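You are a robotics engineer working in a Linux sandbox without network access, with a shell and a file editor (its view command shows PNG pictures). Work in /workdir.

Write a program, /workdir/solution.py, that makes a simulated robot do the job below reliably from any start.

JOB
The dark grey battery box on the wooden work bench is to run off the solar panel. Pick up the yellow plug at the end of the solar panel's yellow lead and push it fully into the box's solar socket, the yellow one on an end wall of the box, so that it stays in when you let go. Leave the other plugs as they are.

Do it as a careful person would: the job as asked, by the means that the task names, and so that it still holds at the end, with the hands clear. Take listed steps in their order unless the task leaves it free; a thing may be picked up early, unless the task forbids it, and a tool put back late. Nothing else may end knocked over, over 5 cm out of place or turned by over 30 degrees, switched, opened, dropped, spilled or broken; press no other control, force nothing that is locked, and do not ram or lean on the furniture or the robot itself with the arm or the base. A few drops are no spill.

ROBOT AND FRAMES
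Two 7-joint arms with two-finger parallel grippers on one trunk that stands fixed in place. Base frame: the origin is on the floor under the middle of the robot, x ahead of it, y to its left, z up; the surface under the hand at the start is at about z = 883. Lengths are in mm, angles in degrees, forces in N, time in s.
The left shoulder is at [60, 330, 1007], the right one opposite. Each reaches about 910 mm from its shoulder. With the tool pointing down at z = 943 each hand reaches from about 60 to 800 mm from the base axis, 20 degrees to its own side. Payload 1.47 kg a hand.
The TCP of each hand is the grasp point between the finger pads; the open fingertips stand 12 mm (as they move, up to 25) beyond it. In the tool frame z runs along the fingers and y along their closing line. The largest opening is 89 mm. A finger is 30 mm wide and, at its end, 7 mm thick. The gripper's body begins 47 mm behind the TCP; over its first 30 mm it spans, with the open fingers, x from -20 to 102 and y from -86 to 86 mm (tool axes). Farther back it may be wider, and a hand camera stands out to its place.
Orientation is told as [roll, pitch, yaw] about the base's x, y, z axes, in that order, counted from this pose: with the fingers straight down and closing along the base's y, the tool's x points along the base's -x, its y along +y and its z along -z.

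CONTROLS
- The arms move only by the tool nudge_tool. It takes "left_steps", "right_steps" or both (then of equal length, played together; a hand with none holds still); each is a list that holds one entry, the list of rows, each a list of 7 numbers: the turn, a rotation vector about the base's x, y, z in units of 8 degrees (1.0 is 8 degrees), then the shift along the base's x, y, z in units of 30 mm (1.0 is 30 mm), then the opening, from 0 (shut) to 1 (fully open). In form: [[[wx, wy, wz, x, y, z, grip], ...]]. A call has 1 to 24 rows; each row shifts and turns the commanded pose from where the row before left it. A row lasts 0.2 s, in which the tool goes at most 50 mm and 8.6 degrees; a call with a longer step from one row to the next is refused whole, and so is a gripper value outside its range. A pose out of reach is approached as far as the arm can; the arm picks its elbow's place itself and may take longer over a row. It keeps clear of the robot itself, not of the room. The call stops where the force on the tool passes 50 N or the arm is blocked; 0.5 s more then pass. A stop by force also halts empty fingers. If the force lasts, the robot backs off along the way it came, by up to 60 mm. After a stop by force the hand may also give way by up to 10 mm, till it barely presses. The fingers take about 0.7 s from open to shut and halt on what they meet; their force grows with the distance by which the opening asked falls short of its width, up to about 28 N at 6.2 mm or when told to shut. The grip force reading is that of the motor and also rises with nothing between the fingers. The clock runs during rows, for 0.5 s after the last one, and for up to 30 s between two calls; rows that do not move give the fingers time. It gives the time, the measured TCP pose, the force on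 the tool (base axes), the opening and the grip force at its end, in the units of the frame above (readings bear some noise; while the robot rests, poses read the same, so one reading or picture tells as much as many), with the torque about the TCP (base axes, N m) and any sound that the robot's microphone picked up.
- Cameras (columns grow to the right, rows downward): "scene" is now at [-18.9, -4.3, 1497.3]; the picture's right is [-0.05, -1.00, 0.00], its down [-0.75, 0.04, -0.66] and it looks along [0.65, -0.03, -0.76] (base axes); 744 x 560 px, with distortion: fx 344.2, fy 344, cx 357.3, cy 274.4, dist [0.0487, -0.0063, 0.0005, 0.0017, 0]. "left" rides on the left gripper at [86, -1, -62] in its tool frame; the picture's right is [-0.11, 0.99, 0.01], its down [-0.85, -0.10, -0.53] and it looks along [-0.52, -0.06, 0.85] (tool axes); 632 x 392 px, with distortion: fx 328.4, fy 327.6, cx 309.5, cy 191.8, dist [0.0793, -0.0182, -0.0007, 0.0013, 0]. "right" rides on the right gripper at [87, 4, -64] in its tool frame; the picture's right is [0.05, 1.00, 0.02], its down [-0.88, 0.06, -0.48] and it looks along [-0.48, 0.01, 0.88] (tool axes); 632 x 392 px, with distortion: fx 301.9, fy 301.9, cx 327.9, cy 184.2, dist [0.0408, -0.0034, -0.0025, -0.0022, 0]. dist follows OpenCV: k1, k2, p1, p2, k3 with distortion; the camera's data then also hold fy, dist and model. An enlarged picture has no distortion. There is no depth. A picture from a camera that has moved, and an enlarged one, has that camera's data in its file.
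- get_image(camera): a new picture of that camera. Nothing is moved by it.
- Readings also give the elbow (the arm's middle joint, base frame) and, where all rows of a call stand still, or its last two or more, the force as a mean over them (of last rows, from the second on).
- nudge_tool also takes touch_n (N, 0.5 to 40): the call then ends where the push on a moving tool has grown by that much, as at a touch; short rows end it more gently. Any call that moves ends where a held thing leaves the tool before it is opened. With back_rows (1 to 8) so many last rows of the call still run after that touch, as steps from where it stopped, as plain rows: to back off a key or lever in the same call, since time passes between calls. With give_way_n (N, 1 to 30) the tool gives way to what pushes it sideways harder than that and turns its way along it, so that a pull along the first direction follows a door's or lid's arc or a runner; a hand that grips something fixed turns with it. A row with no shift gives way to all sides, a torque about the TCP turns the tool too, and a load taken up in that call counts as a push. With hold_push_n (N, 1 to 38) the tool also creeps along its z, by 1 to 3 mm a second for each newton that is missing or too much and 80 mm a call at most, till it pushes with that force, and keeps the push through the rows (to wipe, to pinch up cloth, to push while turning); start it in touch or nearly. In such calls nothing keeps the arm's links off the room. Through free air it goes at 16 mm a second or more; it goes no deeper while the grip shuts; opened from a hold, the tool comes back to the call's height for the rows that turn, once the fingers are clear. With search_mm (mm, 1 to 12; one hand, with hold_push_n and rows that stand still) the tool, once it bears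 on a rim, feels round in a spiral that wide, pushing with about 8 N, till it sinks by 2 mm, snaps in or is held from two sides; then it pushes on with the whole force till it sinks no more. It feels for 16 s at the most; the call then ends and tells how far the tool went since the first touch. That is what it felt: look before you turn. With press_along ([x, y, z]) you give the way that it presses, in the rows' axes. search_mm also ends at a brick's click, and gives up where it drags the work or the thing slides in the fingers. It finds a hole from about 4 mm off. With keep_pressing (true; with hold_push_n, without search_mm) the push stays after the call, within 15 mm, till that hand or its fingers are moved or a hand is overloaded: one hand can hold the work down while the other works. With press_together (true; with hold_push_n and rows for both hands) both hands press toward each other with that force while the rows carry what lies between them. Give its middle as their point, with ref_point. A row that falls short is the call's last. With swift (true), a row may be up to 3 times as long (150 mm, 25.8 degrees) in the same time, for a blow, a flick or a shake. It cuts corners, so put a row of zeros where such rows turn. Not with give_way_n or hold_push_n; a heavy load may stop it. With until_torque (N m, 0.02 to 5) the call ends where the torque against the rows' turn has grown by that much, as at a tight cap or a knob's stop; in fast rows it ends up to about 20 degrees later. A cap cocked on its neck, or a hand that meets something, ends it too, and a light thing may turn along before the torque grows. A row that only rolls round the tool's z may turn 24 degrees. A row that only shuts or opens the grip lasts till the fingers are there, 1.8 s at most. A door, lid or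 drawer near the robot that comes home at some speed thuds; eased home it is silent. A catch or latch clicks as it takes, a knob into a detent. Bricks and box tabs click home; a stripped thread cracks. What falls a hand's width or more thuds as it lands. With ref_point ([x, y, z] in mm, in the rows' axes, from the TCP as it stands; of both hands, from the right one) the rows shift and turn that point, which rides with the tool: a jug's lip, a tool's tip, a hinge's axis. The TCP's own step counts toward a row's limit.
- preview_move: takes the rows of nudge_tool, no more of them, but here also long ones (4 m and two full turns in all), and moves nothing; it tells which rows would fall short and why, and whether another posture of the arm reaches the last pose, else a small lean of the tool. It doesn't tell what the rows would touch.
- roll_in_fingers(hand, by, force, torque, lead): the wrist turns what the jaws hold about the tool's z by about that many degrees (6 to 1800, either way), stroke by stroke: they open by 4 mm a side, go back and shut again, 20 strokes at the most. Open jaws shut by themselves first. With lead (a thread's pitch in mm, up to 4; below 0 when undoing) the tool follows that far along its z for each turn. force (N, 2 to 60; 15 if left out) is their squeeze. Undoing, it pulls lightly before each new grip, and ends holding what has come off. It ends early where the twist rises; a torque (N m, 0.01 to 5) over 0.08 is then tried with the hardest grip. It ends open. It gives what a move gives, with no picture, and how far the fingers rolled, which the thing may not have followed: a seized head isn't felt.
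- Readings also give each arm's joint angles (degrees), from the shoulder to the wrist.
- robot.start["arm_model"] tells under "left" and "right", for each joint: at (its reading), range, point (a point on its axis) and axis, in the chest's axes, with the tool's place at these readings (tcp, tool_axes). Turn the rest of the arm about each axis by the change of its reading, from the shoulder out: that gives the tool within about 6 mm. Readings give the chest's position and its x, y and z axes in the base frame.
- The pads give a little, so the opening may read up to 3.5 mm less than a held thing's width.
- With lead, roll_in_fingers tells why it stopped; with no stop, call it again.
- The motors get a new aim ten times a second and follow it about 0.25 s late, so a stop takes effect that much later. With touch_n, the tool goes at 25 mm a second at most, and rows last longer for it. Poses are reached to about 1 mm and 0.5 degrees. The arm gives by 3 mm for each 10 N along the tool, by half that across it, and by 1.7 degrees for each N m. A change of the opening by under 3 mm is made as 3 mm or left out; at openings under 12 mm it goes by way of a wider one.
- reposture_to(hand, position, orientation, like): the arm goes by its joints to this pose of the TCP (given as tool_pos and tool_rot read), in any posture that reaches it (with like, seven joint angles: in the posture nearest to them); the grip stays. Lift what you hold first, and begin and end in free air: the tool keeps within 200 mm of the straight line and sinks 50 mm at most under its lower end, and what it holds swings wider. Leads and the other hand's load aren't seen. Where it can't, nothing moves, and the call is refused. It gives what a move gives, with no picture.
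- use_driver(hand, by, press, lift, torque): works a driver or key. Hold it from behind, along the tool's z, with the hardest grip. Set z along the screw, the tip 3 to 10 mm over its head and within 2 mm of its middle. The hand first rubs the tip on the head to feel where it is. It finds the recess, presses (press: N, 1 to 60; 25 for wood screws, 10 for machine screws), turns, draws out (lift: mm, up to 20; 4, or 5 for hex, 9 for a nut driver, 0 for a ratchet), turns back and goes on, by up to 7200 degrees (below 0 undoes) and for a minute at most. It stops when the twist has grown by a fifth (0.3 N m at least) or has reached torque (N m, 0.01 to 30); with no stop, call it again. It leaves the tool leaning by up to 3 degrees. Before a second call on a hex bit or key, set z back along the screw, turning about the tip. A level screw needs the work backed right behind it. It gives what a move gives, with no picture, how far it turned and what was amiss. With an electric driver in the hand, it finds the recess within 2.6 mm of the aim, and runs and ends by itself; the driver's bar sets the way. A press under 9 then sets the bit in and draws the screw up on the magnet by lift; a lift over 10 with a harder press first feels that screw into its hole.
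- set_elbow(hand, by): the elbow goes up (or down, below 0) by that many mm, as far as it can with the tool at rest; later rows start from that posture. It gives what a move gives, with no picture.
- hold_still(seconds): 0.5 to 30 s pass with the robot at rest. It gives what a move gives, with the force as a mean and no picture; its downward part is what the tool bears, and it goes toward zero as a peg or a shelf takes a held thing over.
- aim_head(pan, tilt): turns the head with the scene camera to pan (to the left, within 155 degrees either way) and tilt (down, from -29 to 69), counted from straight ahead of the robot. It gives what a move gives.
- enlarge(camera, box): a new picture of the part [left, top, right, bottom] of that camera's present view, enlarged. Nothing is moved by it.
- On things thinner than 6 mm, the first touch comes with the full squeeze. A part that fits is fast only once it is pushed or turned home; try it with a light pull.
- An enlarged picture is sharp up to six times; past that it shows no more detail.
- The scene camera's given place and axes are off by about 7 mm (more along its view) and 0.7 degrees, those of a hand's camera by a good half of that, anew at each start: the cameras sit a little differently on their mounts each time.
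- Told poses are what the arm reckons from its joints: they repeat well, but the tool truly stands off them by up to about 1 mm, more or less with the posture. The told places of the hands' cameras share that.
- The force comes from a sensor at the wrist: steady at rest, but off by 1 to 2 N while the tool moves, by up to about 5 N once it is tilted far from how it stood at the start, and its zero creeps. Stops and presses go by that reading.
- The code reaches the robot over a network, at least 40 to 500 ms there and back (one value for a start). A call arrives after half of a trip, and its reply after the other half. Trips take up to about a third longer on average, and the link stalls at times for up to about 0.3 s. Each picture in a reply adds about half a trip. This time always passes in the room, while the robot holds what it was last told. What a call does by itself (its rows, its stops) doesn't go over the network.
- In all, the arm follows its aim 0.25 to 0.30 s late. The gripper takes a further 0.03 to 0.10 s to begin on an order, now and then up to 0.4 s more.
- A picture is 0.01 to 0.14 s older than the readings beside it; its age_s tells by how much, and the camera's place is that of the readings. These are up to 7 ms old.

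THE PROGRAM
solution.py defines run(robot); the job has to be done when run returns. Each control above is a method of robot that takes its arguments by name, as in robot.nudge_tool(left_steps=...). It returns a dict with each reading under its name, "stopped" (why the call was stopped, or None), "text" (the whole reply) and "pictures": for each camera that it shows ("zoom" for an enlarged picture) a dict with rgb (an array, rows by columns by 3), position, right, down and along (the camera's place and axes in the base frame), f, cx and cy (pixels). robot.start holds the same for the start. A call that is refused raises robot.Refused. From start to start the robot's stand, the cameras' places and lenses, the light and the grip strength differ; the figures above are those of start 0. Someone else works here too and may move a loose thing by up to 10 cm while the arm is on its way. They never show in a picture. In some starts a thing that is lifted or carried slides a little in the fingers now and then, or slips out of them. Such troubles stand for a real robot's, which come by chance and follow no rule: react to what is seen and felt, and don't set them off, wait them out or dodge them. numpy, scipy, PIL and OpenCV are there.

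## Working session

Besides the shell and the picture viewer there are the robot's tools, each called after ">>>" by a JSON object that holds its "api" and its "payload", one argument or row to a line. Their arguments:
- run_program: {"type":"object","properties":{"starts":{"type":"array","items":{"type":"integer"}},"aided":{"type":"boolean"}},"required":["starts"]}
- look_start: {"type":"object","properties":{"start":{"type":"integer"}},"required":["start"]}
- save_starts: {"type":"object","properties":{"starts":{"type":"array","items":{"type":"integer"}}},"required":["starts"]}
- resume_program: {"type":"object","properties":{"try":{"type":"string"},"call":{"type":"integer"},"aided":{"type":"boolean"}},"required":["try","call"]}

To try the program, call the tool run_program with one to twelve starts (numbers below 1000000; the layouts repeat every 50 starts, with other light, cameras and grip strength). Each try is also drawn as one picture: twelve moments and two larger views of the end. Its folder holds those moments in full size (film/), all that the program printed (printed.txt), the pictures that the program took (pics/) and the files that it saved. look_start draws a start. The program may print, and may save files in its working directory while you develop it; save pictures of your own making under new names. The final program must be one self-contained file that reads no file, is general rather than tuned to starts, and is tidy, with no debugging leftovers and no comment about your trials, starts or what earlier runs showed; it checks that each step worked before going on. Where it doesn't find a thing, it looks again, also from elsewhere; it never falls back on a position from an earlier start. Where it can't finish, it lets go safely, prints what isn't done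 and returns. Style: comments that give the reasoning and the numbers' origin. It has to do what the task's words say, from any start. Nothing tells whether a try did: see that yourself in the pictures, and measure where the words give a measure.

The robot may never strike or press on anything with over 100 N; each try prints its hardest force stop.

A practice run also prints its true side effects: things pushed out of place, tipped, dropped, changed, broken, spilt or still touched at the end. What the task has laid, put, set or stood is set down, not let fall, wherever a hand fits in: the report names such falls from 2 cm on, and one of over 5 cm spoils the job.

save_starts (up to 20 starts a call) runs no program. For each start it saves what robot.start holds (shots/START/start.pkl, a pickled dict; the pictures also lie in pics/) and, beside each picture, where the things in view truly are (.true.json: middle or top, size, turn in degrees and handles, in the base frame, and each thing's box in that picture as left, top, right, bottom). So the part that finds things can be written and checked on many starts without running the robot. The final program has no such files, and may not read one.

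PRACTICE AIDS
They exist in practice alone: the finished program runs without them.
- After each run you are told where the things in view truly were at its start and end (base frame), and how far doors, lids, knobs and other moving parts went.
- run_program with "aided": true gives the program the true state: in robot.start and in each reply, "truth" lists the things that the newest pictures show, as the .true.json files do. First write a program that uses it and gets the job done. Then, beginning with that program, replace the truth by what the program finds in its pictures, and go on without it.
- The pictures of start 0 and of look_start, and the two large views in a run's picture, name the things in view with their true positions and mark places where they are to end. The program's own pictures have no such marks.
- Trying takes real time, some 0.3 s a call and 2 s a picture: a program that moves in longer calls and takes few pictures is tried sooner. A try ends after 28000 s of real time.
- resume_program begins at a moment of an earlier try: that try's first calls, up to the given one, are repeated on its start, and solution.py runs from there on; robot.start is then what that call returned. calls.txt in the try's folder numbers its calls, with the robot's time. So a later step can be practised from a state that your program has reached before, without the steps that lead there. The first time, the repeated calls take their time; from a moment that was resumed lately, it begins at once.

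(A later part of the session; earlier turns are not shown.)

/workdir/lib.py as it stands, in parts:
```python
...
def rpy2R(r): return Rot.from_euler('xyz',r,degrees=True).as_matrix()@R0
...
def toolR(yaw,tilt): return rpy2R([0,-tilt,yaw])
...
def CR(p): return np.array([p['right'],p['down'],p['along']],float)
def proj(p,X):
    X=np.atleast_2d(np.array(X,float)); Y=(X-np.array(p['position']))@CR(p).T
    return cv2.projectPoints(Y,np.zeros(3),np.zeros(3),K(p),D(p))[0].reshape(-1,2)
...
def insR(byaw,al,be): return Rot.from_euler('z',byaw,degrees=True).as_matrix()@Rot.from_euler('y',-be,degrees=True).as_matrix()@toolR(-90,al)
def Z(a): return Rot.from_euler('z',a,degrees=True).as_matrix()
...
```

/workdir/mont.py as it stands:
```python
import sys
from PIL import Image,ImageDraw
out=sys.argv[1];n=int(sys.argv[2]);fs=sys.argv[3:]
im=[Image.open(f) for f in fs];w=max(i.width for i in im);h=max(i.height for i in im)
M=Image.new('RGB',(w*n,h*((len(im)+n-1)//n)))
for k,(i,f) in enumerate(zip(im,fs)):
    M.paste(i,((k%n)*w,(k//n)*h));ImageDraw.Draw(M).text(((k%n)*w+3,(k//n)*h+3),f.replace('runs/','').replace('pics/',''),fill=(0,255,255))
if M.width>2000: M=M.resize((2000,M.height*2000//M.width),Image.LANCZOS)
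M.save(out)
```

>>> {"api": "run_program", "payload": {
  "starts": [19,16,7],
  "aided": true
}}

```text
start 19: the program ran to its end; ended at 45 s after 35 calls; force stops 0; side effects: none; picture: runs/010_start19/film.png
truly, at the start (base frame, mm): solar panel plug middle [525.0, -56.0, 883.0], turned -125.0 degrees; battery box solar socket middle [750.0, -246.0, 946.0], turned -6.0 degrees; modem plug middle [480.0, -309.0, 883.0], turned -6.0 degrees; work light plug middle [533.0, -160.0, 883.0], turned 145.0 degrees; battery box switch middle [630.0, -399.0, 981.0], turned to -13.0 degrees (shut -13.0, open 13.0)
truly, at the end (base frame, mm): solar panel plug middle [525.0, -56.0, 883.0], turned -125.0 degrees; battery box solar socket middle [750.0, -246.0, 946.0], turned -6.0 degrees; red charger lead middle [765.0, -204.0, 881.0]; battery box middle [697.0, -380.0, 951.0], turned -96.0 degrees; red charger plug middle [633.0, -248.0, 883.0], turned -148.0 degrees; work light lead middle [666.0, -118.0, 881.0]; work light switch middle [881.0, -144.0, 906.0], turned to -13.0 degrees (shut -13.0, open 13.0); work light middle [896.0, -146.0, 967.0], turned -96.0 degrees; battery box lid middle [699.0, -377.0, 1035.0], turned to -0.0 degrees (shut 0.0, open 112.0); battery box handle middle [721.0, -378.0, 1048.0], turned to -0.0 degrees (shut 0.0, open 90.0); test lamp switch middle [929.0, -79.0, 1122.0], turned to -13.0 degrees (shut -13.0, open 13.0); work light plug middle [533.0, -160.0, 883.0], turned 145.0 degrees; battery box switch middle [630.0, -399.0, 981.0], turned to -13.0 degrees (shut -13.0, open 13.0); mains charger middle [873.0, -395.0, 896.0], turned -96.0 degrees; modem plug middle [480.0, -309.0, 883.0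], turned -6.0 degrees; solar panel lead middle [598.0, 34.0, 880.0]
truly, parts that move: battery box switch turns from -13 (shut) to 13 (open) degrees: -13 at the start, -13 to -13 on the way, -13 at the end; battery box lid turns from 0 (shut) to 112 (open) degrees: -0 at the start, -0 to -0 on the way, -0 at the end; battery box handle turns from 0 (shut) to 90 (open) degrees: -0 at the start, -0 to -0 on the way, -0 at the end; work light switch turns from -13 (shut) to 13 (open) degrees: -13 at the start, -13 to -13 on the way, -13 at the end; test lamp switch turns from -13 (shut) to 13 (open) degrees: -13 at the start, -13 to -13 on the way, -13 at the end
0 q [52.6, 62.0, -27.6, 53.2, -103.5, 12.6, -135.2]   []
left t 20.9 [733.9, -206.3, 950.6] [78.1, -2.6, -108.8] F [-0.3, -0.1, 0.0] T [-0.04, -0.03, 0.07] open 10.8 0.1 q [52.6, 62.0, -27.6, 53.2, -103.5, 12.6, -135.2]   []
left t 22.1 [733.9, -206.3, 950.6] [78.1, -2.6, -108.8] F [-0.3, -0.1, 0.1] T [-0.03, 0.0, 0.07] open 10.8 0.0 q [52.6, 62.0, -27.6, 53.2, -103.5, 12.6, -135.2]   []
left t 23.3 [735.0, -206.4, 950.6] [78.1, -2.6, -108.8] F [-0.4, -0.2, 0.2] T [-0.02, 0.01, 0.1] open 10.8 0.1 q [52.4, 62.2, -27.5, 52.8, -103.2, 12.6, -135.6]   []
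left t 24.5 [735.0, -206.4, 950.5] [78.1, -2.6, -108.8] F [-0.3, -0.1, 0.2] T [-0.03, 0.01, 0.07] open 10.8 0.1 q [52.4, 62.2, -27.5, 52.8, -103.2, 12.6, -135.6]   []
left t 25.7 [735.0, -206.4, 950.5] [78.1, -2.6, -108.8] F [-0.3, -0.1, 0.2] T [-0.03, 0.0, 0.07] open 10.8 0.0 q [52.4, 62.2, -27.5, 52.8, -103.2, 12.6, -135.6]   []
left t 26.9 [735.0, -206.4, 950.5] [78.1, -2.6, -108.8] F [-0.3, -0.2, 0.2] T [-0.03, 0.0, 0.09] open 10.8 0.0 q [52.4, 62.2, -27.5, 52.8, -103.2, 12.6, -135.6]   []
left t 28.0 [735.0, -206.4, 950.5] [78.1, -2.6, -108.8] F [-0.3, -0.2, 0.3] T [-0.02, 0.02, 0.09] open 10.8 0.2 q [52.4, 62.2, -27.5, 52.8, -103.2, 12.6, -135.6]   []
left t 29.2 [736.0, -206.4, 951.7] [78.1, -2.7, -108.8] F [-0.4, -0.3, 0.1] T [-0.03, -0.01, 0.1] open 10.8 0.1 q [52.1, 62.3, -27.3, 52.4, -102.7, 12.5, -136.2]   []
left t 30.4 [736.0, -206.5, 951.8] [78.1, -2.6, -108.8] F [-0.4, -0.3, 0.1] T [-0.03, -0.01, 0.1] open 10.8 0.0 q [52.1, 62.3, -27.3, 52.4, -102.7, 12.5, -136.2]   []
left t 31.6 [736.0, -206.4, 951.8] [78.1, -2.6, -108.8] F [-0.3, -0.2, 0.1] T [-0.03, -0.01, 0.08] open 10.8 0.2 q [52.1, 62.3, -27.3, 52.4, -102.7, 12.5, -136.2]   []
left t 32.7 [734.8, -206.3, 952.7] [78.1, -2.6, -108.8] F [-0.2, -0.1, 0.4] T [-0.02, 0.03, 0.07] open 10.8 0.1 q [52.3, 62.0, -27.5, 52.9, -102.9, 12.5, -136.0]   []
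right t 36.1 [401.2, -300.6, 1230.6] [-0.1, -0.1, -90.2] F [0.0, -0.1, 0.1] T [0.01, 0.0, 0.01] open 88.9 0.0 q [46.5, -21.0, -28.5, 89.9, -10.5, 108.5, -73.5]   []
right t 39.7 [498.9, -229.4, 1200.4] [0.5, 50.2, -159.6] F [0.4, -0.8, -0.1] T [0.07, 0.03, 0.13] open 88.9 0.1 q [25.0, -38.3, -11.0, 135.4, -3.1, 32.4, -5.2]   []
right t 43.0 [767.9, -191.7, 1091.5] [-0.2, 50.0, -160.1] F [0.4, -0.7, -0.1] T [0.06, 0.03, 0.11] open 88.9 0.0 q [30.8, 20.0, -22.8, 94.3, 39.6, 21.1, -38.7]   []
    solar panel plug [525.0, -56.0, 883.0] -125.0 90
    battery box solar socket [750.0, -246.0, 946.0] -6.0 90

start 16: the program ran to its end; ended at 41 s after 35 calls; force stops 0; side effects: none; picture: runs/010_start16/film.png
truly, at the start (base frame, mm): solar panel plug middle [652.0, 143.0, 892.0], turned -72.0 degrees; battery box solar socket middle [824.0, -102.0, 955.0], turned -4.0 degrees; modem plug middle [580.0, -192.0, 892.0], turned -27.0 degrees; work light plug middle [590.0, -118.0, 892.0], turned -149.0 degrees; fan plug middle [590.0, -270.0, 892.0], turned 158.0 degrees
truly, at the end (base frame, mm): solar panel plug middle [652.0, 143.0, 892.0], turned -72.0 degrees; battery box solar socket middle [824.0, -102.0, 955.0], turned -4.0 degrees; red charger lead middle [834.0, -50.0, 890.0]; battery box middle [776.0, -238.0, 960.0], turned -94.0 degrees; work light lead middle [721.0, -2.0, 890.0]; work light switch middle [950.0, 6.0, 915.0], turned to -13.0 degrees (shut -13.0, open 13.0); work light middle [965.0, 5.0, 976.0], turned -94.0 degrees; red charger plug middle [635.0, -84.0, 892.0], turned 154.0 degrees; battery box lid middle [778.0, -235.0, 1044.0], turned to -0.0 degrees (shut 0.0, open 112.0); battery box handle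 middle [800.0, -235.0, 1057.0], turned to -0.0 degrees (shut 0.0, open 90.0); test lamp switch middle [995.0, 73.0, 1131.0], turned to -13.0 degrees (shut -13.0, open 13.0); battery box switch middle [711.0, -260.0, 990.0], turned to -13.0 degrees (shut -13.0, open 13.0); work light plug middle [590.0, -118.0, 892.0], turned -149.0 degrees; mains charger middle [953.0, -245.0, 905.0], turned -94.0 degrees; modem plug middle [580.0, -192.0, 892.0], turned -27.0 degrees; solar panel lead middle [690.0, 177.0, 889.0]
truly, parts that move: work light switch turns from -13 (shut) to 13 (open) degrees: -13 at the start, -13 to -13 on the way, -13 at the end; test lamp switch turns from -13 (shut) to 13 (open) degrees: -13 at the start, -13 to -13 on the way, -13 at the end; battery box lid turns from 0 (shut) to 112 (open) degrees: -0 at the start, -0 to -0 on the way, -0 at the end; battery box switch turns from -13 (shut) to 13 (open) degrees: -13 at the start, -13 to -13 on the way, -13 at the end; battery box handle turns from 0 (shut) to 90 (open) degrees: -0 at the start, -0 to -0 on the way, -0 at the end
0.6, -100.5, 63.1, -38.3, -29.9, -134.0]   []
left t 21.5 [807.9, -62.3, 958.9] [78.2, -2.8, -106.5] F [-0.6, -1.2, -0.5] T [-0.02, -0.05, 0.18] open 10.5 0.1 q [58.1, 90.6, -100.5, 63.1, -38.3, -29.9, -134.0]   []
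left t 22.4 [807.9, -62.3, 958.9] [78.2, -2.8, -106.5] F [-0.4, -1.4, -0.5] T [-0.01, -0.04, 0.19] open 10.5 0.1 q [58.1, 90.6, -100.5, 63.1, -38.3, -29.9, -134.0]   []
left t 23.3 [808.9, -62.2, 959.0] [78.2, -2.8, -106.5] F [-0.7, -1.7, -0.6] T [-0.01, -0.08, 0.23] open 10.5 0.0 q [57.8, 90.5, -100.3, 62.6, -38.5, -29.7, -134.0]   []
left t 24.2 [808.8, -62.4, 959.0] [78.2, -2.8, -106.5] F [-0.7, -1.5, -0.5] T [-0.01, -0.07, 0.21] open 10.5 0.0 q [57.8, 90.5, -100.3, 62.6, -38.5, -29.7, -134.0]   []
left t 25.1 [808.8, -62.4, 959.0] [78.2, -2.8, -106.5] F [-0.7, -1.6, -0.6] T [-0.01, -0.08, 0.23] open 10.5 0.0 q [57.8, 90.5, -100.3, 62.6, -38.5, -29.7, -134.0]   []
left t 26.1 [808.8, -62.4, 959.0] [78.2, -2.8, -106.5] F [-0.6, -1.5, -0.7] T [-0.02, -0.08, 0.21] open 10.5 0.0 q [57.8, 90.5, -100.3, 62.6, -38.5, -29.7, -134.0]   []
left t 27.0 [808.8, -62.4, 959.0] [78.2, -2.8, -106.5] F [-0.7, -1.6, -0.6] T [-0.01, -0.07, 0.22] open 10.5 0.1 q [57.8, 90.5, -100.3, 62.6, -38.5, -29.7, -134.0]   []
left t 27.9 [808.8, -62.2, 960.1] [78.2, -2.8, -106.5] F [-0.6, -1.7, -0.7] T [-0.01, -0.07, 0.24] open 10.5 0.0 q [57.8, 90.3, -100.3, 62.6, -38.7, -29.7, -133.9]   []
left t 28.8 [808.8, -62.3, 960.0] [78.2, -2.8, -106.5] F [-0.6, -1.7, -0.6] T [0.0, -0.06, 0.24] open 10.5 0.0 q [57.8, 90.3, -100.3, 62.6, -38.7, -29.7, -133.9]   []
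left t 29.8 [808.8, -62.3, 960.0] [78.2, -2.8, -106.5] F [-0.6, -1.7, -0.6] T [0.0, -0.05, 0.24] open 10.5 0.0 q [57.8, 90.3, -100.3, 62.6, -38.7, -29.7, -133.9]   []
left t 30.7 [808.8, -62.3, 960.0] [78.2, -2.8, -106.5] F [-0.5, -1.7, -0.5] T [0.0, -0.04, 0.23] open 10.5 0.0 q [57.8, 90.3, -100.3, 62.6, -38.7, -29.7, -133.9]   []
right t 33.8 [399.6, -300.3, 1230.2] [0.1, 0.1, -90.1] F [0.3, -0.5, -0.1] T [0.06, 0.04, 0.0] open 88.7 0.1 q [26.5, -18.8, -15.2, 90.7, -5.0, 107.3, -79.3]   []
right t 37.1 [500.0, -229.1, 1200.1] [0.1, 50.2, -159.6] F [-0.2, 0.1, -0.3] T [-0.03, -0.06, 0.01] open 88.7 0.1 q [10.5, -37.2, 0.2, 135.0, 13.6, 33.2, -17.5]   []
right t 39.8 [841.1, -47.7, 1102.0] [0.1, 49.8, -160.1] F [-0.1, 0.3, 1.2] T [-0.09, 0.07, -0.02] open 88.7 0.6 q [17.6, 44.6, 4.2, 54.3, -4.9, 31.4, 2.3]   []
    solar panel plug [652.0, 143.0, 892.0] -72.0 90
    battery box solar socket [824.0, -102.0, 955.0] -4.0 90

start 7: the program ran to its end; ended at 34 s after 35 calls; force stops 0; side effects: none; picture: runs/010_start7/film.png
truly, at the start (base frame, mm): solar panel plug middle [506.0, 79.0, 881.0], turned -32.0 degrees; battery box solar socket middle [738.0, -72.0, 944.0], turned 4.0 degrees; solar panel lead middle [553.0, 140.0, 878.0]; work light plug middle [496.0, -60.0, 881.0], turned -150.0 degrees; modem plug middle [460.0, -185.0, 881.0], turned -4.0 degrees; test lamp head middle [742.0, 304.0, 1342.0], turned to -0.0 degrees (shut 0.0, open 75.0); red charger plug middle [541.0, -76.0, 881.0], turned 164.0 degrees; work light lead middle [619.0, 34.0, 878.0]
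truly, at the end (base frame, mm): solar panel plug middle [506.0, 79.0, 881.0], turned -32.0 degrees; battery box solar socket middle [738.0, -72.0, 944.0], turned 4.0 degrees; red charger lead middle [729.0, -23.0, 879.0]; battery box middle [710.0, -214.0, 949.0], turned -86.0 degrees; work light lead middle [619.0, 34.0, 878.0]; work light switch middle [848.0, 51.0, 904.0], turned to -13.0 degrees (shut -13.0, open 13.0); work light middle [863.0, 53.0, 965.0], turned -86.0 degrees; red charger plug middle [541.0, -76.0, 881.0], turned 164.0 degrees; battery box lid middle [712.0, -211.0, 1033.0], turned to -0.0 degrees (shut 0.0, open 112.0); battery box handle middle [734.0, -208.0, 1046.0], turned to -0.0 degrees (shut 0.0, open 90.0); test lamp switch middle [883.0, 124.0, 1120.0], turned to -13.0 degrees (shut -13.0, open 13.0); battery box switch middle [648.0, -244.0, 979.0], turned to -13.0 degrees (shut -13.0, open 13.0); work light plug middle [496.0, -60.0, 881.0], turned -150.0 degrees; mains charger middle [886.0, -197.0, 894.0], turned -86.0 degrees; solar panel lead middle [553.0, 140.0, 878.0]; modem plug middle [460.0, -185.0, 881.0], turned -4.0 degrees
truly, parts that move: test lamp head turns from 0 (shut) to 75 (open) degrees: -0 at the start, -0 to -0 on the way, -0 at the end; battery box switch turns from -13 (shut) to 13 (open) degrees: -13 at the start, -13 to -13 on the way, -13 at the end; battery box lid turns from 0 (shut) to 112 (open) degrees: -0 at the start, -0 to -0 on the way, -0 at the end; work light switch turns from -13 (shut) to 13 (open) degrees: -13 at the start, -13 to -13 on the way, -13 at the end; battery box handle turns from 0 (shut) to 90 (open) degrees: -0 at the start, -0 to -0 on the way, -0 at the end; test lamp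 switch turns from -13 (shut) to 13 (open) degrees: -13 at the start, -13 to -13 on the way, -13 at the end
 [0.2, -0.5, 0.3] T [0.04, 0.04, 0.08] open 10.9 0.0 q [46.9, 36.0, -17.0, 93.5, -134.5, 29.3, -113.2]   []
left t 15.8 [715.6, -35.6, 947.7] [78.0, -2.9, -98.8] F [0.0, -0.3, 0.4] T [0.04, 0.04, 0.06] open 10.9 0.0 q [46.9, 36.0, -17.0, 93.5, -134.5, 29.3, -113.2]   []
left t 16.6 [716.6, -35.2, 947.6] [78.0, -2.9, -98.8] F [0.3, -0.5, 0.3] T [0.04, 0.03, 0.07] open 10.9 0.1 q [46.8, 36.2, -17.1, 93.2, -134.5, 29.2, -113.2]   []
left t 17.4 [716.5, -35.4, 947.7] [78.0, -2.9, -98.8] F [0.5, -0.4, 0.3] T [0.03, 0.05, 0.05] open 10.9 0.0 q [46.8, 36.1, -17.1, 93.3, -134.5, 29.2, -113.2]   []
left t 18.2 [716.5, -35.4, 947.7] [78.0, -2.9, -98.8] F [0.3, -0.4, 0.3] T [0.03, 0.04, 0.05] open 10.9 0.1 q [46.8, 36.1, -17.1, 93.3, -134.5, 29.2, -113.2]   []
left t 19.1 [717.6, -35.1, 947.7] [78.0, -2.9, -98.8] F [-0.1, -0.6, 0.5] T [0.04, 0.06, 0.08] open 10.9 0.1 q [46.7, 36.3, -17.1, 93.0, -134.5, 29.1, -113.2]   []
left t 19.9 [717.6, -35.0, 948.5] [78.0, -2.9, -98.8] F [0.2, -0.4, 0.4] T [0.04, 0.06, 0.07] open 10.9 0.2 q [46.7, 36.2, -17.1, 93.0, -134.5, 29.0, -113.3]   []
left t 20.7 [717.6, -35.0, 948.5] [78.0, -2.9, -98.8] F [-0.1, -0.5, 0.4] T [0.04, 0.05, 0.08] open 10.9 0.1 q [46.7, 36.2, -17.1, 93.0, -134.5, 29.0, -113.3]   []
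left t 21.5 [717.6, -35.0, 948.5] [78.0, -2.9, -98.8] F [0.1, -0.4, 0.3] T [0.04, 0.04, 0.07] open 10.9 0.1 q [46.7, 36.2, -17.1, 93.0, -134.5, 29.0, -113.3]   []
left t 22.3 [717.7, -35.2, 949.6] [78.0, -2.9, -98.8] F [-0.1, -0.4, 0.1] T [0.03, 0.0, 0.06] open 10.9 0.0 q [46.7, 36.1, -17.1, 93.0, -134.4, 28.9, -113.4]   []
left t 23.1 [717.8, -35.2, 949.5] [78.0, -2.9, -98.8] F [0.1, -0.3, 0.2] T [0.03, 0.01, 0.06] open 10.9 0.0 q [46.7, 36.1, -17.1, 93.0, -134.4, 28.9, -113.4]   []
left t 23.9 [717.7, -35.2, 949.5] [78.0, -2.9, -98.8] F [0.0, -0.5, 0.1] T [0.03, 0.0, 0.07] open 10.9 0.0 q [46.7, 36.1, -17.1, 93.0, -134.4, 28.9, -113.4]   []
right t 27.9 [400.0, -301.8, 1230.2] [-0.1, 0.1, -89.9] F [-0.1, 0.4, -0.3] T [-0.07, 0.0, 0.0] open 88.8 0.1 q [15.4, -17.9, -7.6, 90.6, -2.3, 107.3, -82.7]   []
right t 30.9 [499.2, -229.0, 1200.2] [-0.2, 50.0, -160.0] F [0.1, -0.3, 0.6] T [0.03, 0.08, 0.06] open 88.8 0.1 q [2.6, -37.4, 6.3, 134.5, 21.7, 34.8, -23.1]   []
right t 34.1 [747.6, -16.0, 1089.9] [0.0, 50.1, -160.3] F [-0.3, -0.5, -0.2] T [0.05, -0.05, 0.05] open 88.8 0.1 q [8.9, 26.6, 19.1, 85.8, -30.2, 20.7, 26.2]   []
    solar panel plug [506.0, 79.0, 881.0] -32.0 90
    battery box solar socket [738.0, -72.0, 944.0] 4.0 90
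```

```bash
cd /workdir; for s in 19 16 7; do head -22 runs/010_start$s/printed.txt | sed -e 's/F \[.*q \[/q [/' | cut -c1-260; done; python3 mont.py pics/a.png 3 runs/010_start{19,16,7}/pics/*zoom.png $(for s in 19 16 7; do ls runs/010_start$s/pics/*right.png | tail -1; done) $(for s in 19 16 7; do ls runs/010_start$s/pics/*scene.png | tail -1; done)
```

```text
right t 1.4 [330.2, -330.2, 1229.8] [0.1, 0.1, 0.0] q [68.1, -42.4, -31.0, 98.2, -23.0, 117.8, -147.1]   []
left t 4.4 [525.0, -56.2, 953.7] [-0.1, -13.0, 0.1] q [41.8, 19.4, 0.7, 97.1, -11.1, 54.3, -131.7]   []
every row is in reach ['stopped', 'text', 'every row is in reach', 'truth', 'pictures']
left t 6.5 [568.1, -93.3, 1008.5] [0.1, -30.1, 0.0] q [47.7, 21.2, -2.7, 91.1, -26.9, 49.0, -120.1]   []
[165.9, 217.0, 1261.0] [ 567.9  -93.  1009.2]
every row is in reach ['stopped', 'text', 'every row is in reach', 'truth', 'pictures']
left t 10.0 [619.5, -108.1, 998.2] [72.8, -46.4, -96.5] q [60.5, 24.5, -21.3, 103.3, -135.3, 27.8, -69.8]   []
[158.0, 194.9, 1252.9] [ 620.  -108.3  998.7]
every row is in reach ['stopped', 'text', 'every row is in reach', 'truth', 'pictures']
left t 12.8 [713.7, -163.7, 1000.0] [78.1, -2.7, -108.9] q [57.9, 48.6, -32.1, 68.7, -118.6, 10.8, -121.7]   []
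[216.0, 133.9, 1167.0] [ 713.3 -163.5 1000.3]
every row is in reach ['stopped', 'text', 'every row is in reach', 'truth', 'pictures']
left t 14.8 [736.9, -174.9, 950.4] [78.6, -2.6, -108.8] q [53.8, 58.2, -29.8, 59.4, -117.8, 12.2, -120.5]   []
[242.0, 125.0, 1122.7] [ 737.2 -176.1  950.3]
every row is in reach ['stopped', 'text', 'every row is in reach', 'truth', 'pictures']
left t 16.4 [734.1, -206.0, 950.9] [78.1, -2.6, -108.6] q [52.6, 61.9, -27.5, 53.2, -103.1, 12.8, -135.7]   []
[250.1, 121.9, 1103.9] [ 734.  -205.9  950.3]
10 every row is in reach
20 every row is in reach
30 every row is in reach
40 every row is in reach
60 every row is in reach
right t 1.7 [329.9, -330.3, 1229.6] [0.1, -0.1, -0.1] q [47.0, -35.9, -24.1, 99.5, -15.0, 113.1, -158.9]   []
left t 5.2 [651.5, 142.7, 963.2] [0.0, -13.1, 18.1] q [40.9, 23.4, -25.1, 92.5, 2.4, 55.5, -144.6]   []
every row is in reach ['stopped', 'text', 'every row is in reach', 'truth', 'pictures']
left t 7.7 [636.7, 46.6, 1017.3] [-0.2, -29.7, -0.1] q [52.8, 15.7, -25.9, 100.9, -11.2, 39.1, -143.7]   []
[154.0, 244.0, 1276.2] [ 636.7   45.5 1018.2]
every row is in reach ['stopped', 'text', 'every row is in reach', 'truth', 'pictures']
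left t 11.4 [690.7, 30.5, 1006.9] [73.3, -46.6, -95.0] q [81.0, 84.1, -96.2, 113.4, -25.1, -52.1, -118.8]   []
[157.2, 51.0, 1042.9] [ 689.3   31.1 1007.7]
every row is in reach ['stopped', 'text', 'every row is in reach', 'truth', 'pictures']
left t 14.7 [784.3, -21.3, 1009.0] [78.4, -2.6, -107.0] q [62.2, 90.9, -106.7, 77.8, -34.3, -42.3, -137.2]   []
[241.0, 94.0, 1018.0] [ 784.5  -20.9 1009.3]
every row is in reach ['stopped', 'text', 'every row is in reach', 'truth', 'pictures']
left t 16.0 [807.5, -32.5, 960.0] [78.2, -2.8, -106.5] q [58.3, 93.9, -104.0, 69.8, -31.5, -35.8, -137.0]   []
[257.0, 107.1, 1000.2] [808.7 -32.6 959.3]
every row is in reach ['stopped', 'text', 'every row is in reach', 'truth', 'pictures']
left t 17.9 [807.5, -61.2, 959.0] [78.2, -2.8, -106.5] q [58.1, 90.8, -100.7, 63.4, -38.0, -30.2, -134.1]   []
[259.2, 108.0, 1013.1] [806.6 -62.5 959.3]
10 every row is in reach
20 every row is in reach
30 every row is in reach
40 every row is in reach
60 every row is in reach
right t 2.6 [330.5, -329.2, 1230.5] [0.1, 0.0, 0.0] q [34.0, -32.8, -18.2, 99.6, -10.4, 111.5, -165.3]   []
left t 4.8 [506.7, 79.4, 951.7] [0.0, -13.0, 58.1] q [47.7, 9.4, -14.0, 109.0, -12.0, 62.8, -82.4]   []
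every row is in reach ['stopped', 'text', 'every row is in reach', 'truth', 'pictures']
left t 7.3 [531.4, 51.7, 1006.3] [0.2, -29.7, -0.1] q [46.8, -1.8, -11.6, 121.6, -28.1, 38.7, -126.1]   []
[96.0, 306.9, 1302.0] [ 531.7   51.8 1007.2]
every row is in reach ['stopped', 'text', 'every row is in reach', 'truth', 'pictures']
left t 9.9 [586.7, 40.5, 997.0] [72.9, -46.4, -87.0] q [44.4, 4.7, -9.6, 129.5, -138.4, 38.6, -70.8]   []
[120.1, 284.1, 1295.0] [586.1  41.  996.7]
every row is in reach ['stopped', 'text', 'every row is in reach', 'truth', 'pictures']
left t 11.8 [687.2, 2.4, 997.4] [78.4, -2.6, -99.0] q [48.2, 23.8, -19.2, 104.2, -137.5, 28.3, -114.0]   []
[182.0, 220.1, 1254.9] [687.6   2.9 998.3]
every row is in reach ['stopped', 'text', 'every row is in reach', 'truth', 'pictures']
left t 13.0 [713.0, -5.3, 948.8] [78.5, -2.8, -98.5] q [45.9, 32.9, -17.5, 98.4, -139.6, 30.6, -109.0]   []
[211.0, 197.1, 1226.1] [713.2  -5.4 948.3]
every row is in reach ['stopped', 'text', 'every row is in reach', 'truth', 'pictures']
left t 13.9 [716.3, -33.5, 948.3] [78.1, -2.8, -98.6] q [46.9, 35.9, -17.2, 93.6, -134.3, 29.4, -113.3]   []
[217.0, 185.0, 1215.1] [715.3 -35.3 948.3]
10 every row is in reach
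20 every row is in reach
30 every row is in reach
40 every row is in reach
60 every row is in reach
```

View /workdir/pics/a.png

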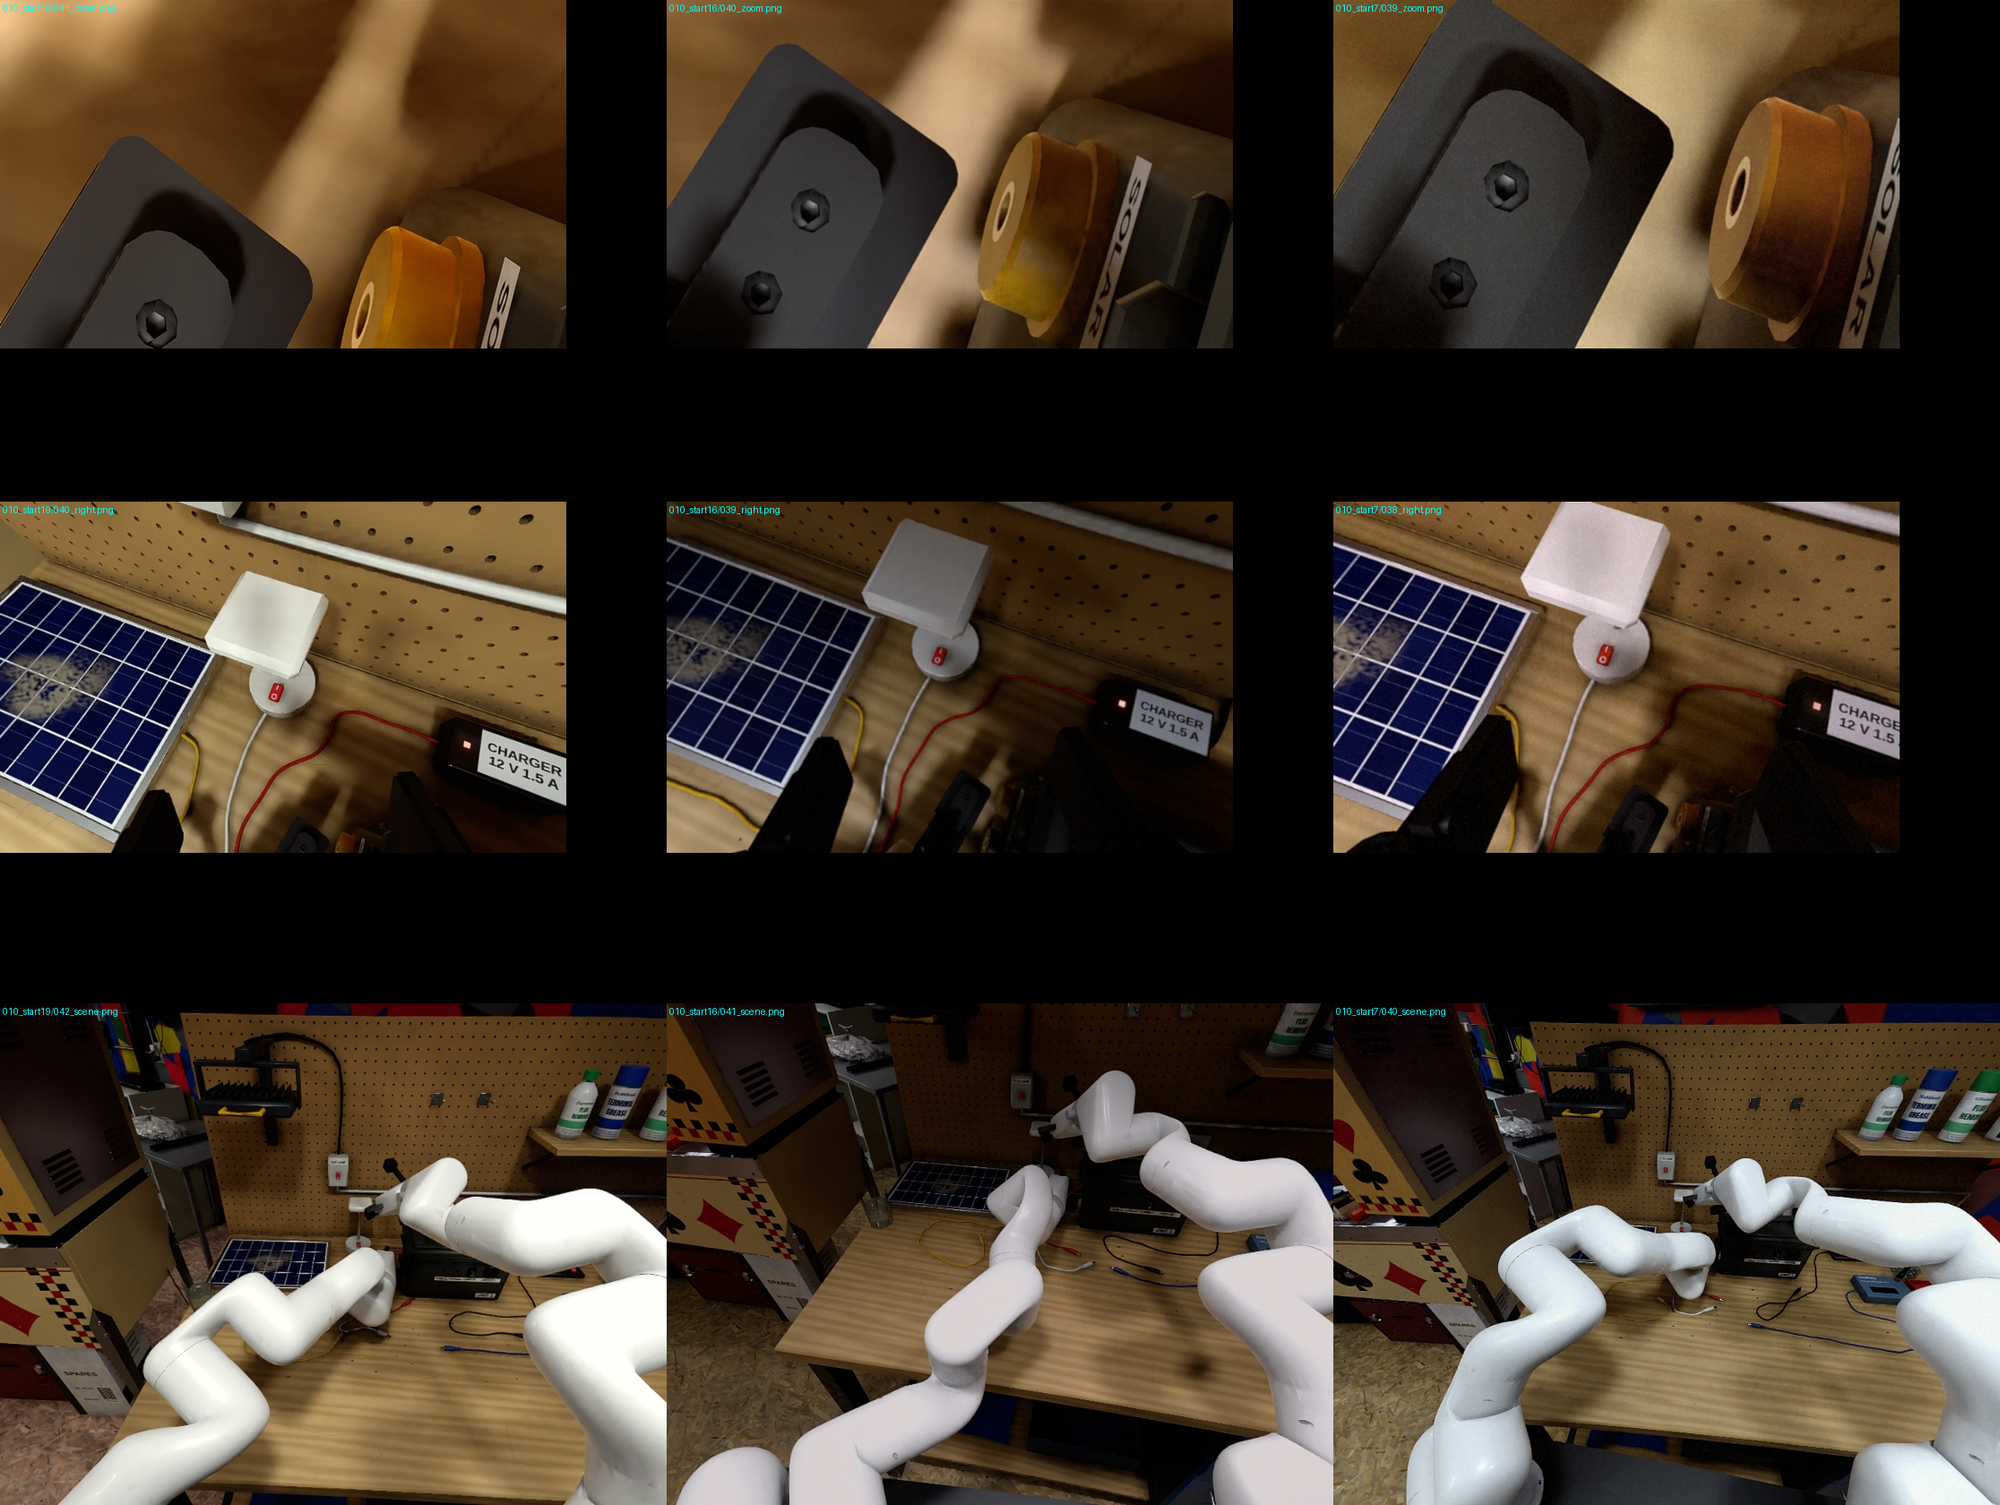

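```bash
cd /workdir; cat > aided.py <<'E'
LOG=[]
class H:
    def __init__(s,W,name): s.W=W;s.n=name;s.g=1.
    def rd(s,k): return s.W.last[s.n+'_'+k]
    @property
    def p(s): return np.array(s.rd('tool_pos'),float)
    @property
    def R(s): return rpy2R(s.rd('tool_rot'))
    @property
    def F(s): return np.array(s.rd('contact_force'),float)
    def show(s,tag=''):
        l=s.W.last;print(tag,s.n[0],l['t'],s.rd('tool_pos'),s.rd('tool_rot'),'F',s.rd('contact_force'),'o',s.rd('opening'),s.rd('finger_force'),'q',[int(x) for x in s.rd('joint angles')],'ez',int(s.rd('elbow')[2]),(l['stopped'] or '')[:90],l.get('heard',''))
    def play(s,rows,**k):
        s.W.note(s.W.r.nudge_tool(**{s.n+'_steps':[rows]},**k));s.show();return s.W.last['stopped']
    def go(s,p,R=None,step=35,turn=7.5,**k):
        d=np.array(p,float)-s.p; w=np.zeros(3) if R is None else np.degrees(Rot.from_matrix(R@s.R.T).as_rotvec())
        n=int(max(1,np.ceil(np.linalg.norm(d)/step),np.ceil(np.linalg.norm(w)/turn)))
        rows=[[*(w/n/8).tolist(),*(d/n/30).tolist(),s.g]]*n
        for i in range(0,n,24):
            st=s.play(rows[i:i+24],**k)
            if st: return st
    def fine(s,p,R=None):
        for i in range(4):
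            if i and abs(p-s.p).max()<.6: break
            s.go(p,R if i==0 else None,step=15)
    def grip(s,mm): s.g=mm/89;s.play([[0,0,0,0,0,0,s.g]])
    def elbow(s):
        if abs(s.rd('joint angles')[2])>10: s.W.note(s.W.r.set_elbow(hand=s.n,by=200));s.show('elbow')
class World:
    def __init__(s,r):
        s.r=r;s.T={};s.last=None;s.note(r.start);s.L=H(s,'left');s.Rt=H(s,'right');s.mount={}
        for h in(s.L,s.Rt):
            pic=r.start['pictures'][h.n];s.mount[h.n]=(h,pic,h.R.T@(pic['position']-h.p),CR(pic)@h.R)
    def note(s,r):
        if 'left_tool_pos' in r: s.last=r
        s.seen={t['name'] for t in r['truth']}
        for t in r['truth']: s.T[t['name']]=t
    def cam(s,c):
        if c=='scene': return s.scene
        h,pic,o,A=s.mount[c];A=A@h.R.T
        return dict(pic,position=h.p+h.R@o,right=A[0],down=A[1],along=A[2])
    def shot(s,tag,c,X=None,mm=None):
        if X is None: r=s.r.get_image(camera=c);pic=r['pictures'][c]
        else:
            pic=s.cam(c);Hh,W=pic['rgb'].shape[:2]
            w=np.clip(mm*pic['f']/((X-pic['position'])@pic['along']),W/12,W/2-1);h=w*Hh/W
            u=np.clip(proj(pic,X)[0],[w,h],[W-w,Hh-h]); r=s.r.enlarge(camera=c,box=[int(u[0]-w),int(u[1]-h),int(u[0]+w),int(u[1]+h)]);pic=r['pictures']['zoom']
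        s.note(r)
        LOG.append(dict(tag=tag,cam=c,pic=pic,L=(s.L.p,s.L.R),R=(s.Rt.p,s.Rt.R),op=(s.L.rd('opening'),s.Rt.rd('opening')),T=dict(s.T)))
        P,a=s.plug();S,by=s.sock()
        print('  ',tag,'plug',P,'solar panel plug' in s.seen,'in hand',np.round(s.L.R.T@(P-s.L.p),1),np.round(np.degrees(np.arcsin((s.L.R.T@a)[1:])),1),'rel sock',np.round(Z(-by)@(P-S),1),s.T['solar panel plug']['yaw'],s.T['solar panel plug']['tilt'],'sock',np.round(S),by)
        return pic
    def plug(s):
        t=s.T['solar panel plug'];ti=np.radians(t['tilt']);return np.array(t['centre']),Z(t['yaw']+90)@[np.sin(ti),0,-np.cos(ti)]
    def sock(s):
        t=s.T['battery box solar socket'];return np.array(t['centre'])+Z(t['yaw'])@[0,6,0],t['yaw']
AL,BE=12,80
def job(robot):
    W=World(robot);L,Rt=W.L,W.Rt
    Rt.go([330,-330,1200],toolR(0,0));Rt.elbow()
    L.go([330,280,1150],toolR(20,0));L.elbow()
    W.note(robot.aim_head(pan=0,tilt=42));W.scene=W.shot('scene','scene')
    W.shot('survey','scene',np.array([640,-20,900.]),380)
    S,by=W.sock();P,a=W.plug()
    W.shot('scene_sock','scene',S,50)
    for h in(L,Rt): W.shot('fingers',h.n,h.p+h.R@[5,0,5],70)
    R=toolR(-35,35);L.go(S+[-140,140,80],R)
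    W.shot('sock_wide','left',S,120);W.shot('sock_obl','left',S,30)
    for attempt in range(4):
        P,a=W.plug();py=np.degrees(np.arctan2(a[1],a[0]));hd=np.degrees(np.arctan2(P[1]-330,P[0]-60))
        flip=not 12<(py-hd)%360<180
        R=toolR(py+180,0) if flip else toolR(py,AL)
        low=R@[14,0,25]
        tcp=P+13*a-1.5*a-R@[15 if flip else -15,0,25]; tcp[2]=P[2]-5.5-low[2]
        L.go(P+[-20,0,130],toolR(hd+100,0));L.elbow()
        L.g=19/89
        L.go(tcp+[0,0,100],R);W.shot('plug_high','left',P,110)
        if np.linalg.norm(W.plug()[0]-P)>2: print('MOVED');continue
        L.fine(tcp+[0,0,25],R);W.shot('plug_low','left',P,45)
        if np.linalg.norm(W.plug()[0]-P)>2: print('MOVED');L.go(L.p+[0,0,80]);continue
        L.fine(tcp+[0,0,5]);L.go(L.p-[0,0,10],step=1,touch_n=3)
        L.grip(0);W.shot('grasp','left',P,40)
        L.go(L.p+[0,0,15 if flip else 50],step=20);W.shot('held','left',L.p+L.R@[-4,0,22],40)
        if not flip: break
        L.go(L.p,toolR(hd+50+180,0));L.go(L.p-[0,0,20],step=2,touch_n=3);L.grip(22);L.go(L.p+[0,0,80]);W.shot('laid','left')
    loc=np.array([-16.5,0,25.5])
    S,by=W.sock();B=Z(by);n=B[:,1]
    Rr=toolR(10,45)@Z(180-50)
    tip=S+B@[5,-30,100]-Rr@[-15,-7,25]
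    Rt.g=0
    Rt.go([430,-300,1200],toolR(-70,0));Rt.go(tip+[-80,-20,70],Rr);Rt.elbow();Rt.go(tip+[0,0,20],Rr)
    W.shot('sock_top','right',S,35)
    Rt.go(tip-[0,0,15],step=3,touch_n=4)
    Rt.play([[0]*7]*6,hold_push_n=30,press_along=[0,0,-1],keep_pressing=True)
    W.shot('sock_held','right',S,35)
    def at(off,R,**k): L.go(S+B@off-R@loc,R,**k)
    Ri=insR(by,AL,BE)
    at([-170,130,45],toolR(20,35));L.elbow();W.shot('carry','left',L.p+L.R@[-4,0,22],40)
    at([-110,100,50],Z(25)@Ri@Z(-40));L.elbow()
    at([-10,50,50],Ri);L.elbow();W.shot('sock_side','left',S,30)
    at([0,30,0],Ri);W.shot('ring','left',S+8*n,30);W.shot('pair_far','right',S+25*n,60)
    P,a=W.plug();S,by=W.sock()
    if L.rd('opening')<5: print('LOST');return
    c=L.R.T@(P-L.p);Ri=Z(by-90-np.degrees(np.arctan2(a[1],a[0])))@L.R
    L.fine(S+n*(22.5+4)-Ri@c,Ri);W.shot('ring_near','left',S+4*n,30);W.shot('pair','right',S+18*n,50)
    L.go(L.p-12*n,step=1.5,touch_n=4);W.shot('entered','right',S+15*n,50)
    L.go(L.p-16*n,step=2,touch_n=24);Rt.show();W.shot('pushed','right',S+12*n,50)
    L.go(L.p+L.F*.2);L.grip(20);L.go(L.p-40*L.R[:,2],step=10);W.shot('released','right',S+12*n,50)
    Rt.go(Rt.p+[0,0,30],step=10);W.shot('end','right',S+12*n,50)
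def run(robot):
    try: job(robot)
    finally: pickle.dump(LOG,open('log.pkl','wb'))
E
cat lib.py aided.py > solution.py; python3 -c "
from lib import *
print((toolR(10,45)@Z(130)).T)"
```

```text
[[ 0.31459208  0.83333299  0.45451948]
 [ 0.64506485 -0.53896131  0.54167522]
 [ 0.69636424  0.1227878  -0.70710678]]
```

>>> {"api": "run_program", "payload": {
  "starts": [0],
  "aided": true
}}

```text
start 0: the program ran to its end; ended at 59 s after 59 calls; force stops 0; side effects: battery box lid is still touched; picture: runs/011_start0/film.png
truly, at the start (base frame, mm): solar panel plug middle [532.0, 101.0, 888.0], turned -40.0 degrees; battery box solar socket middle [760.0, -95.0, 951.0], turned 3.0 degrees; modem plug middle [521.0, -183.0, 888.0], turned -36.0 degrees; work light plug middle [524.0, -88.0, 888.0], turned -156.0 degrees; solar panel lead middle [573.0, 158.0, 885.0]; battery box switch middle [665.0, -264.0, 986.0], turned to -13.0 degrees (shut -13.0, open 13.0); battery box lid middle [729.0, -232.0, 1040.0], turned to -0.0 degrees (shut 0.0, open 112.0); fan plug middle [569.0, -322.0, 888.0], turned -177.0 degrees; red charger plug middle [616.0, -123.0, 888.0], turned -146.0 degrees; battery box handle middle [752.0, -230.0, 1053.0], turned to -0.0 degrees (shut 0.0, open 90.0); water glass middle [564.0, 403.0, 933.0], turned -85.0 degrees; test lamp head middle [774.0, 281.0, 1349.0], turned to -0.0 degrees (shut 0.0, open 75.0)
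truly, at the end (base frame, mm): solar panel plug middle [759.0, -75.0, 951.0], turned -176.0 degrees; battery box solar socket middle [760.0, -95.0, 951.0], turned 3.0 degrees; red charger lead middle [766.0, -55.0, 886.0]; battery box handle middle [752.0, -230.0, 1053.0], turned to -0.0 degrees (shut 0.0, open 90.0); red charger plug middle [616.0, -123.0, 888.0], turned -146.0 degrees; battery box middle [728.0, -236.0, 956.0], turned -87.0 degrees; battery box lid middle [730.0, -232.0, 1040.0], turned to -0.0 degrees (shut 0.0, open 112.0); work light lead middle [644.0, 18.0, 885.0]; solar panel lead middle [665.0, 97.0, 896.0]; work light plug middle [524.0, -88.0, 888.0], turned -156.0 degrees; battery box switch middle [665.0, -264.0, 986.0], turned to -13.0 degrees (shut -13.0, open 13.0); work light switch middle [873.0, 26.0, 911.0], turned to -13.0 degrees (shut -13.0, open 13.0); work light middle [888.0, 27.0, 972.0], turned -87.0 degrees; modem plug middle [521.0, -183.0, 888.0], turned -36.0 degrees; mains charger middle [904.0, -223.0, 901.0], turned -87.0 degrees; test lamp switch middle [910.0, 98.0, 1127.0], turned to -13.0 degrees (shut -13.0, open 13.0)
truly, parts that move: battery box switch turns from -13 (shut) to 13 (open) degrees: -13 at the start, -13 to -13 on the way, -13 at the end; battery box lid turns from 0 (shut) to 112 (open) degrees: -0 at the start, -0 to -0 on the way, -0 at the end; battery box handle turns from 0 (shut) to 90 (open) degrees: -0 at the start, -0 to -0 on the way, -0 at the end; test lamp head turns from 0 (shut) to 75 (open) degrees: -0 at the start, -0 to -0 on the way, -0 at the end; work light switch turns from -13 (shut) to 13 (open) degrees: -13 at the start, -13 to -13 on the way, -13 at the end; test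 lamp switch turns from -13 (shut) to 13 (open) degrees: -13 at the start, -13 to -13 on the way, -13 at the end
] ez 1212  
   sock_side plug [ 747.  -26. 1000.] True in hand [-2.8 -0.4 23.9] [-0.1 11.6] rel sock [-9.4 63.6 49. ] -177.0 90 sock [760. -89. 951.] 3.0
 l 48.4 [736.0, -38.7, 954.5] [80.1, -2.0, -99.0] F [0.1, -0.3, -0.3] o 10.7 28.3 q [175, -49, -130, 94, -147, 51, -144] ez 1173  
   ring plug [758. -45. 950.] True in hand [-2.6 -0.6 23.2] [-0.2 10.2] rel sock [ 0.6 44.  -1. ] -179.0 90 sock [760. -89. 951.] 3.0
   pair_far plug [758. -46. 950.] True in hand [-3.6 -0.6 23.3] [-0.2 10.2] rel sock [ 0.6 43.  -1. ] -179.0 90 sock [760. -89. 951.] 3.0
 l 49.5 [736.1, -56.4, 955.7] [80.0, -2.0, -97.2] F [0.0, -0.3, -0.8] o 10.7 27.8 q [175, -54, -125, 91, -146, 56, -149] ez 1153  
   ring_near plug [759. -62. 951.] True in hand [-2.5 -0.7 23.9] [-0.2 10.4] rel sock [ 0.7 27.   0. ] -177.0 90 sock [760. -89. 951.] 3.0
   pair plug [759. -62. 951.] True in hand [-2.5 -0.7 23.9] [-0.2 10.4] rel sock [ 0.7 27.   0. ] -177.0 90 sock [760. -89. 951.] 3.0
 l 51.6 [736.4, -62.7, 954.9] [80.0, -2.0, -97.3] F [-0.2, -0.3, -0.8] o 10.7 28.0 q [175, -56, -123, 90, -147, 57, -151] ez 1145 stopped in row 7 (left hand): the force on the tool changed by as much as was asked; the c 
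   entered plug [759. -69. 951.] True in hand [-3.2  0.1 23.6] [ 0.  11.5] rel sock [ 0.4 20.   0. ] -176.0 90 sock [760. -89. 951.] 3.0
 l 54.0 [737.6, -69.7, 954.9] [80.0, -1.7, -96.2] F [-8.6, 13.0, 0.5] o 10.7 27.4 q [174, -60, -118, 89, -148, 60, -155] ez 1129  snap
 r 54.0 [756.9, -113.6, 1078.3] [40.4, 27.9, -109.1] F [-7.6, -2.0, 28.6] o 0.0 22.5 q [18, 21, -1, 93, -16, 19, -29] ez 1261  snap
   pushed plug [759. -75. 951.] True in hand [-2.8 -0.1 22.2] [-0.1  9.4] rel sock [ 0. 14.  0.] -177.0 90 sock [760. -89. 951.] 3.0
 l 54.9 [737.7, -69.7, 954.9] [80.0, -1.8, -96.3] F [-4.1, 8.4, -0.4] o 10.7 28.2 q [174, -60, -118, 89, -148, 60, -155] ez 1129  
 l 55.8 [737.9, -70.9, 956.3] [80.1, -1.7, -96.2] F [-1.1, 5.1, 0.4] o 19.6 0.2 q [174, -60, -118, 89, -148, 60, -155] ez 1130  
 l 57.4 [696.3, -71.4, 962.5] [80.0, -1.8, -96.9] F [-0.1, -0.6, -0.6] o 19.6 0.0 q [171, -55, -116, 99, -147, 64, -152] ez 1154  
   released plug [759. -75. 951.] True in hand [ 4.3 -0.3 63.7] [ 0.1 11. ] rel sock [ 0. 14.  0.] -176.0 90 sock [760. -89. 951.] 3.0
 r 58.7 [757.9, -113.5, 1079.5] [38.1, 27.0, -110.1] F [0.3, 0.8, 4.8] o 0.0 22.9 q [17, 21, 0, 90, -14, 23, -31] ez 1260  
   end plug [759. -75. 951.] True in hand [ 4.   0.1 63.1] [ 0.1 10.9] rel sock [ 0. 14.  0.] -176.0 90 sock [760. -89. 951.] 3.0
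```

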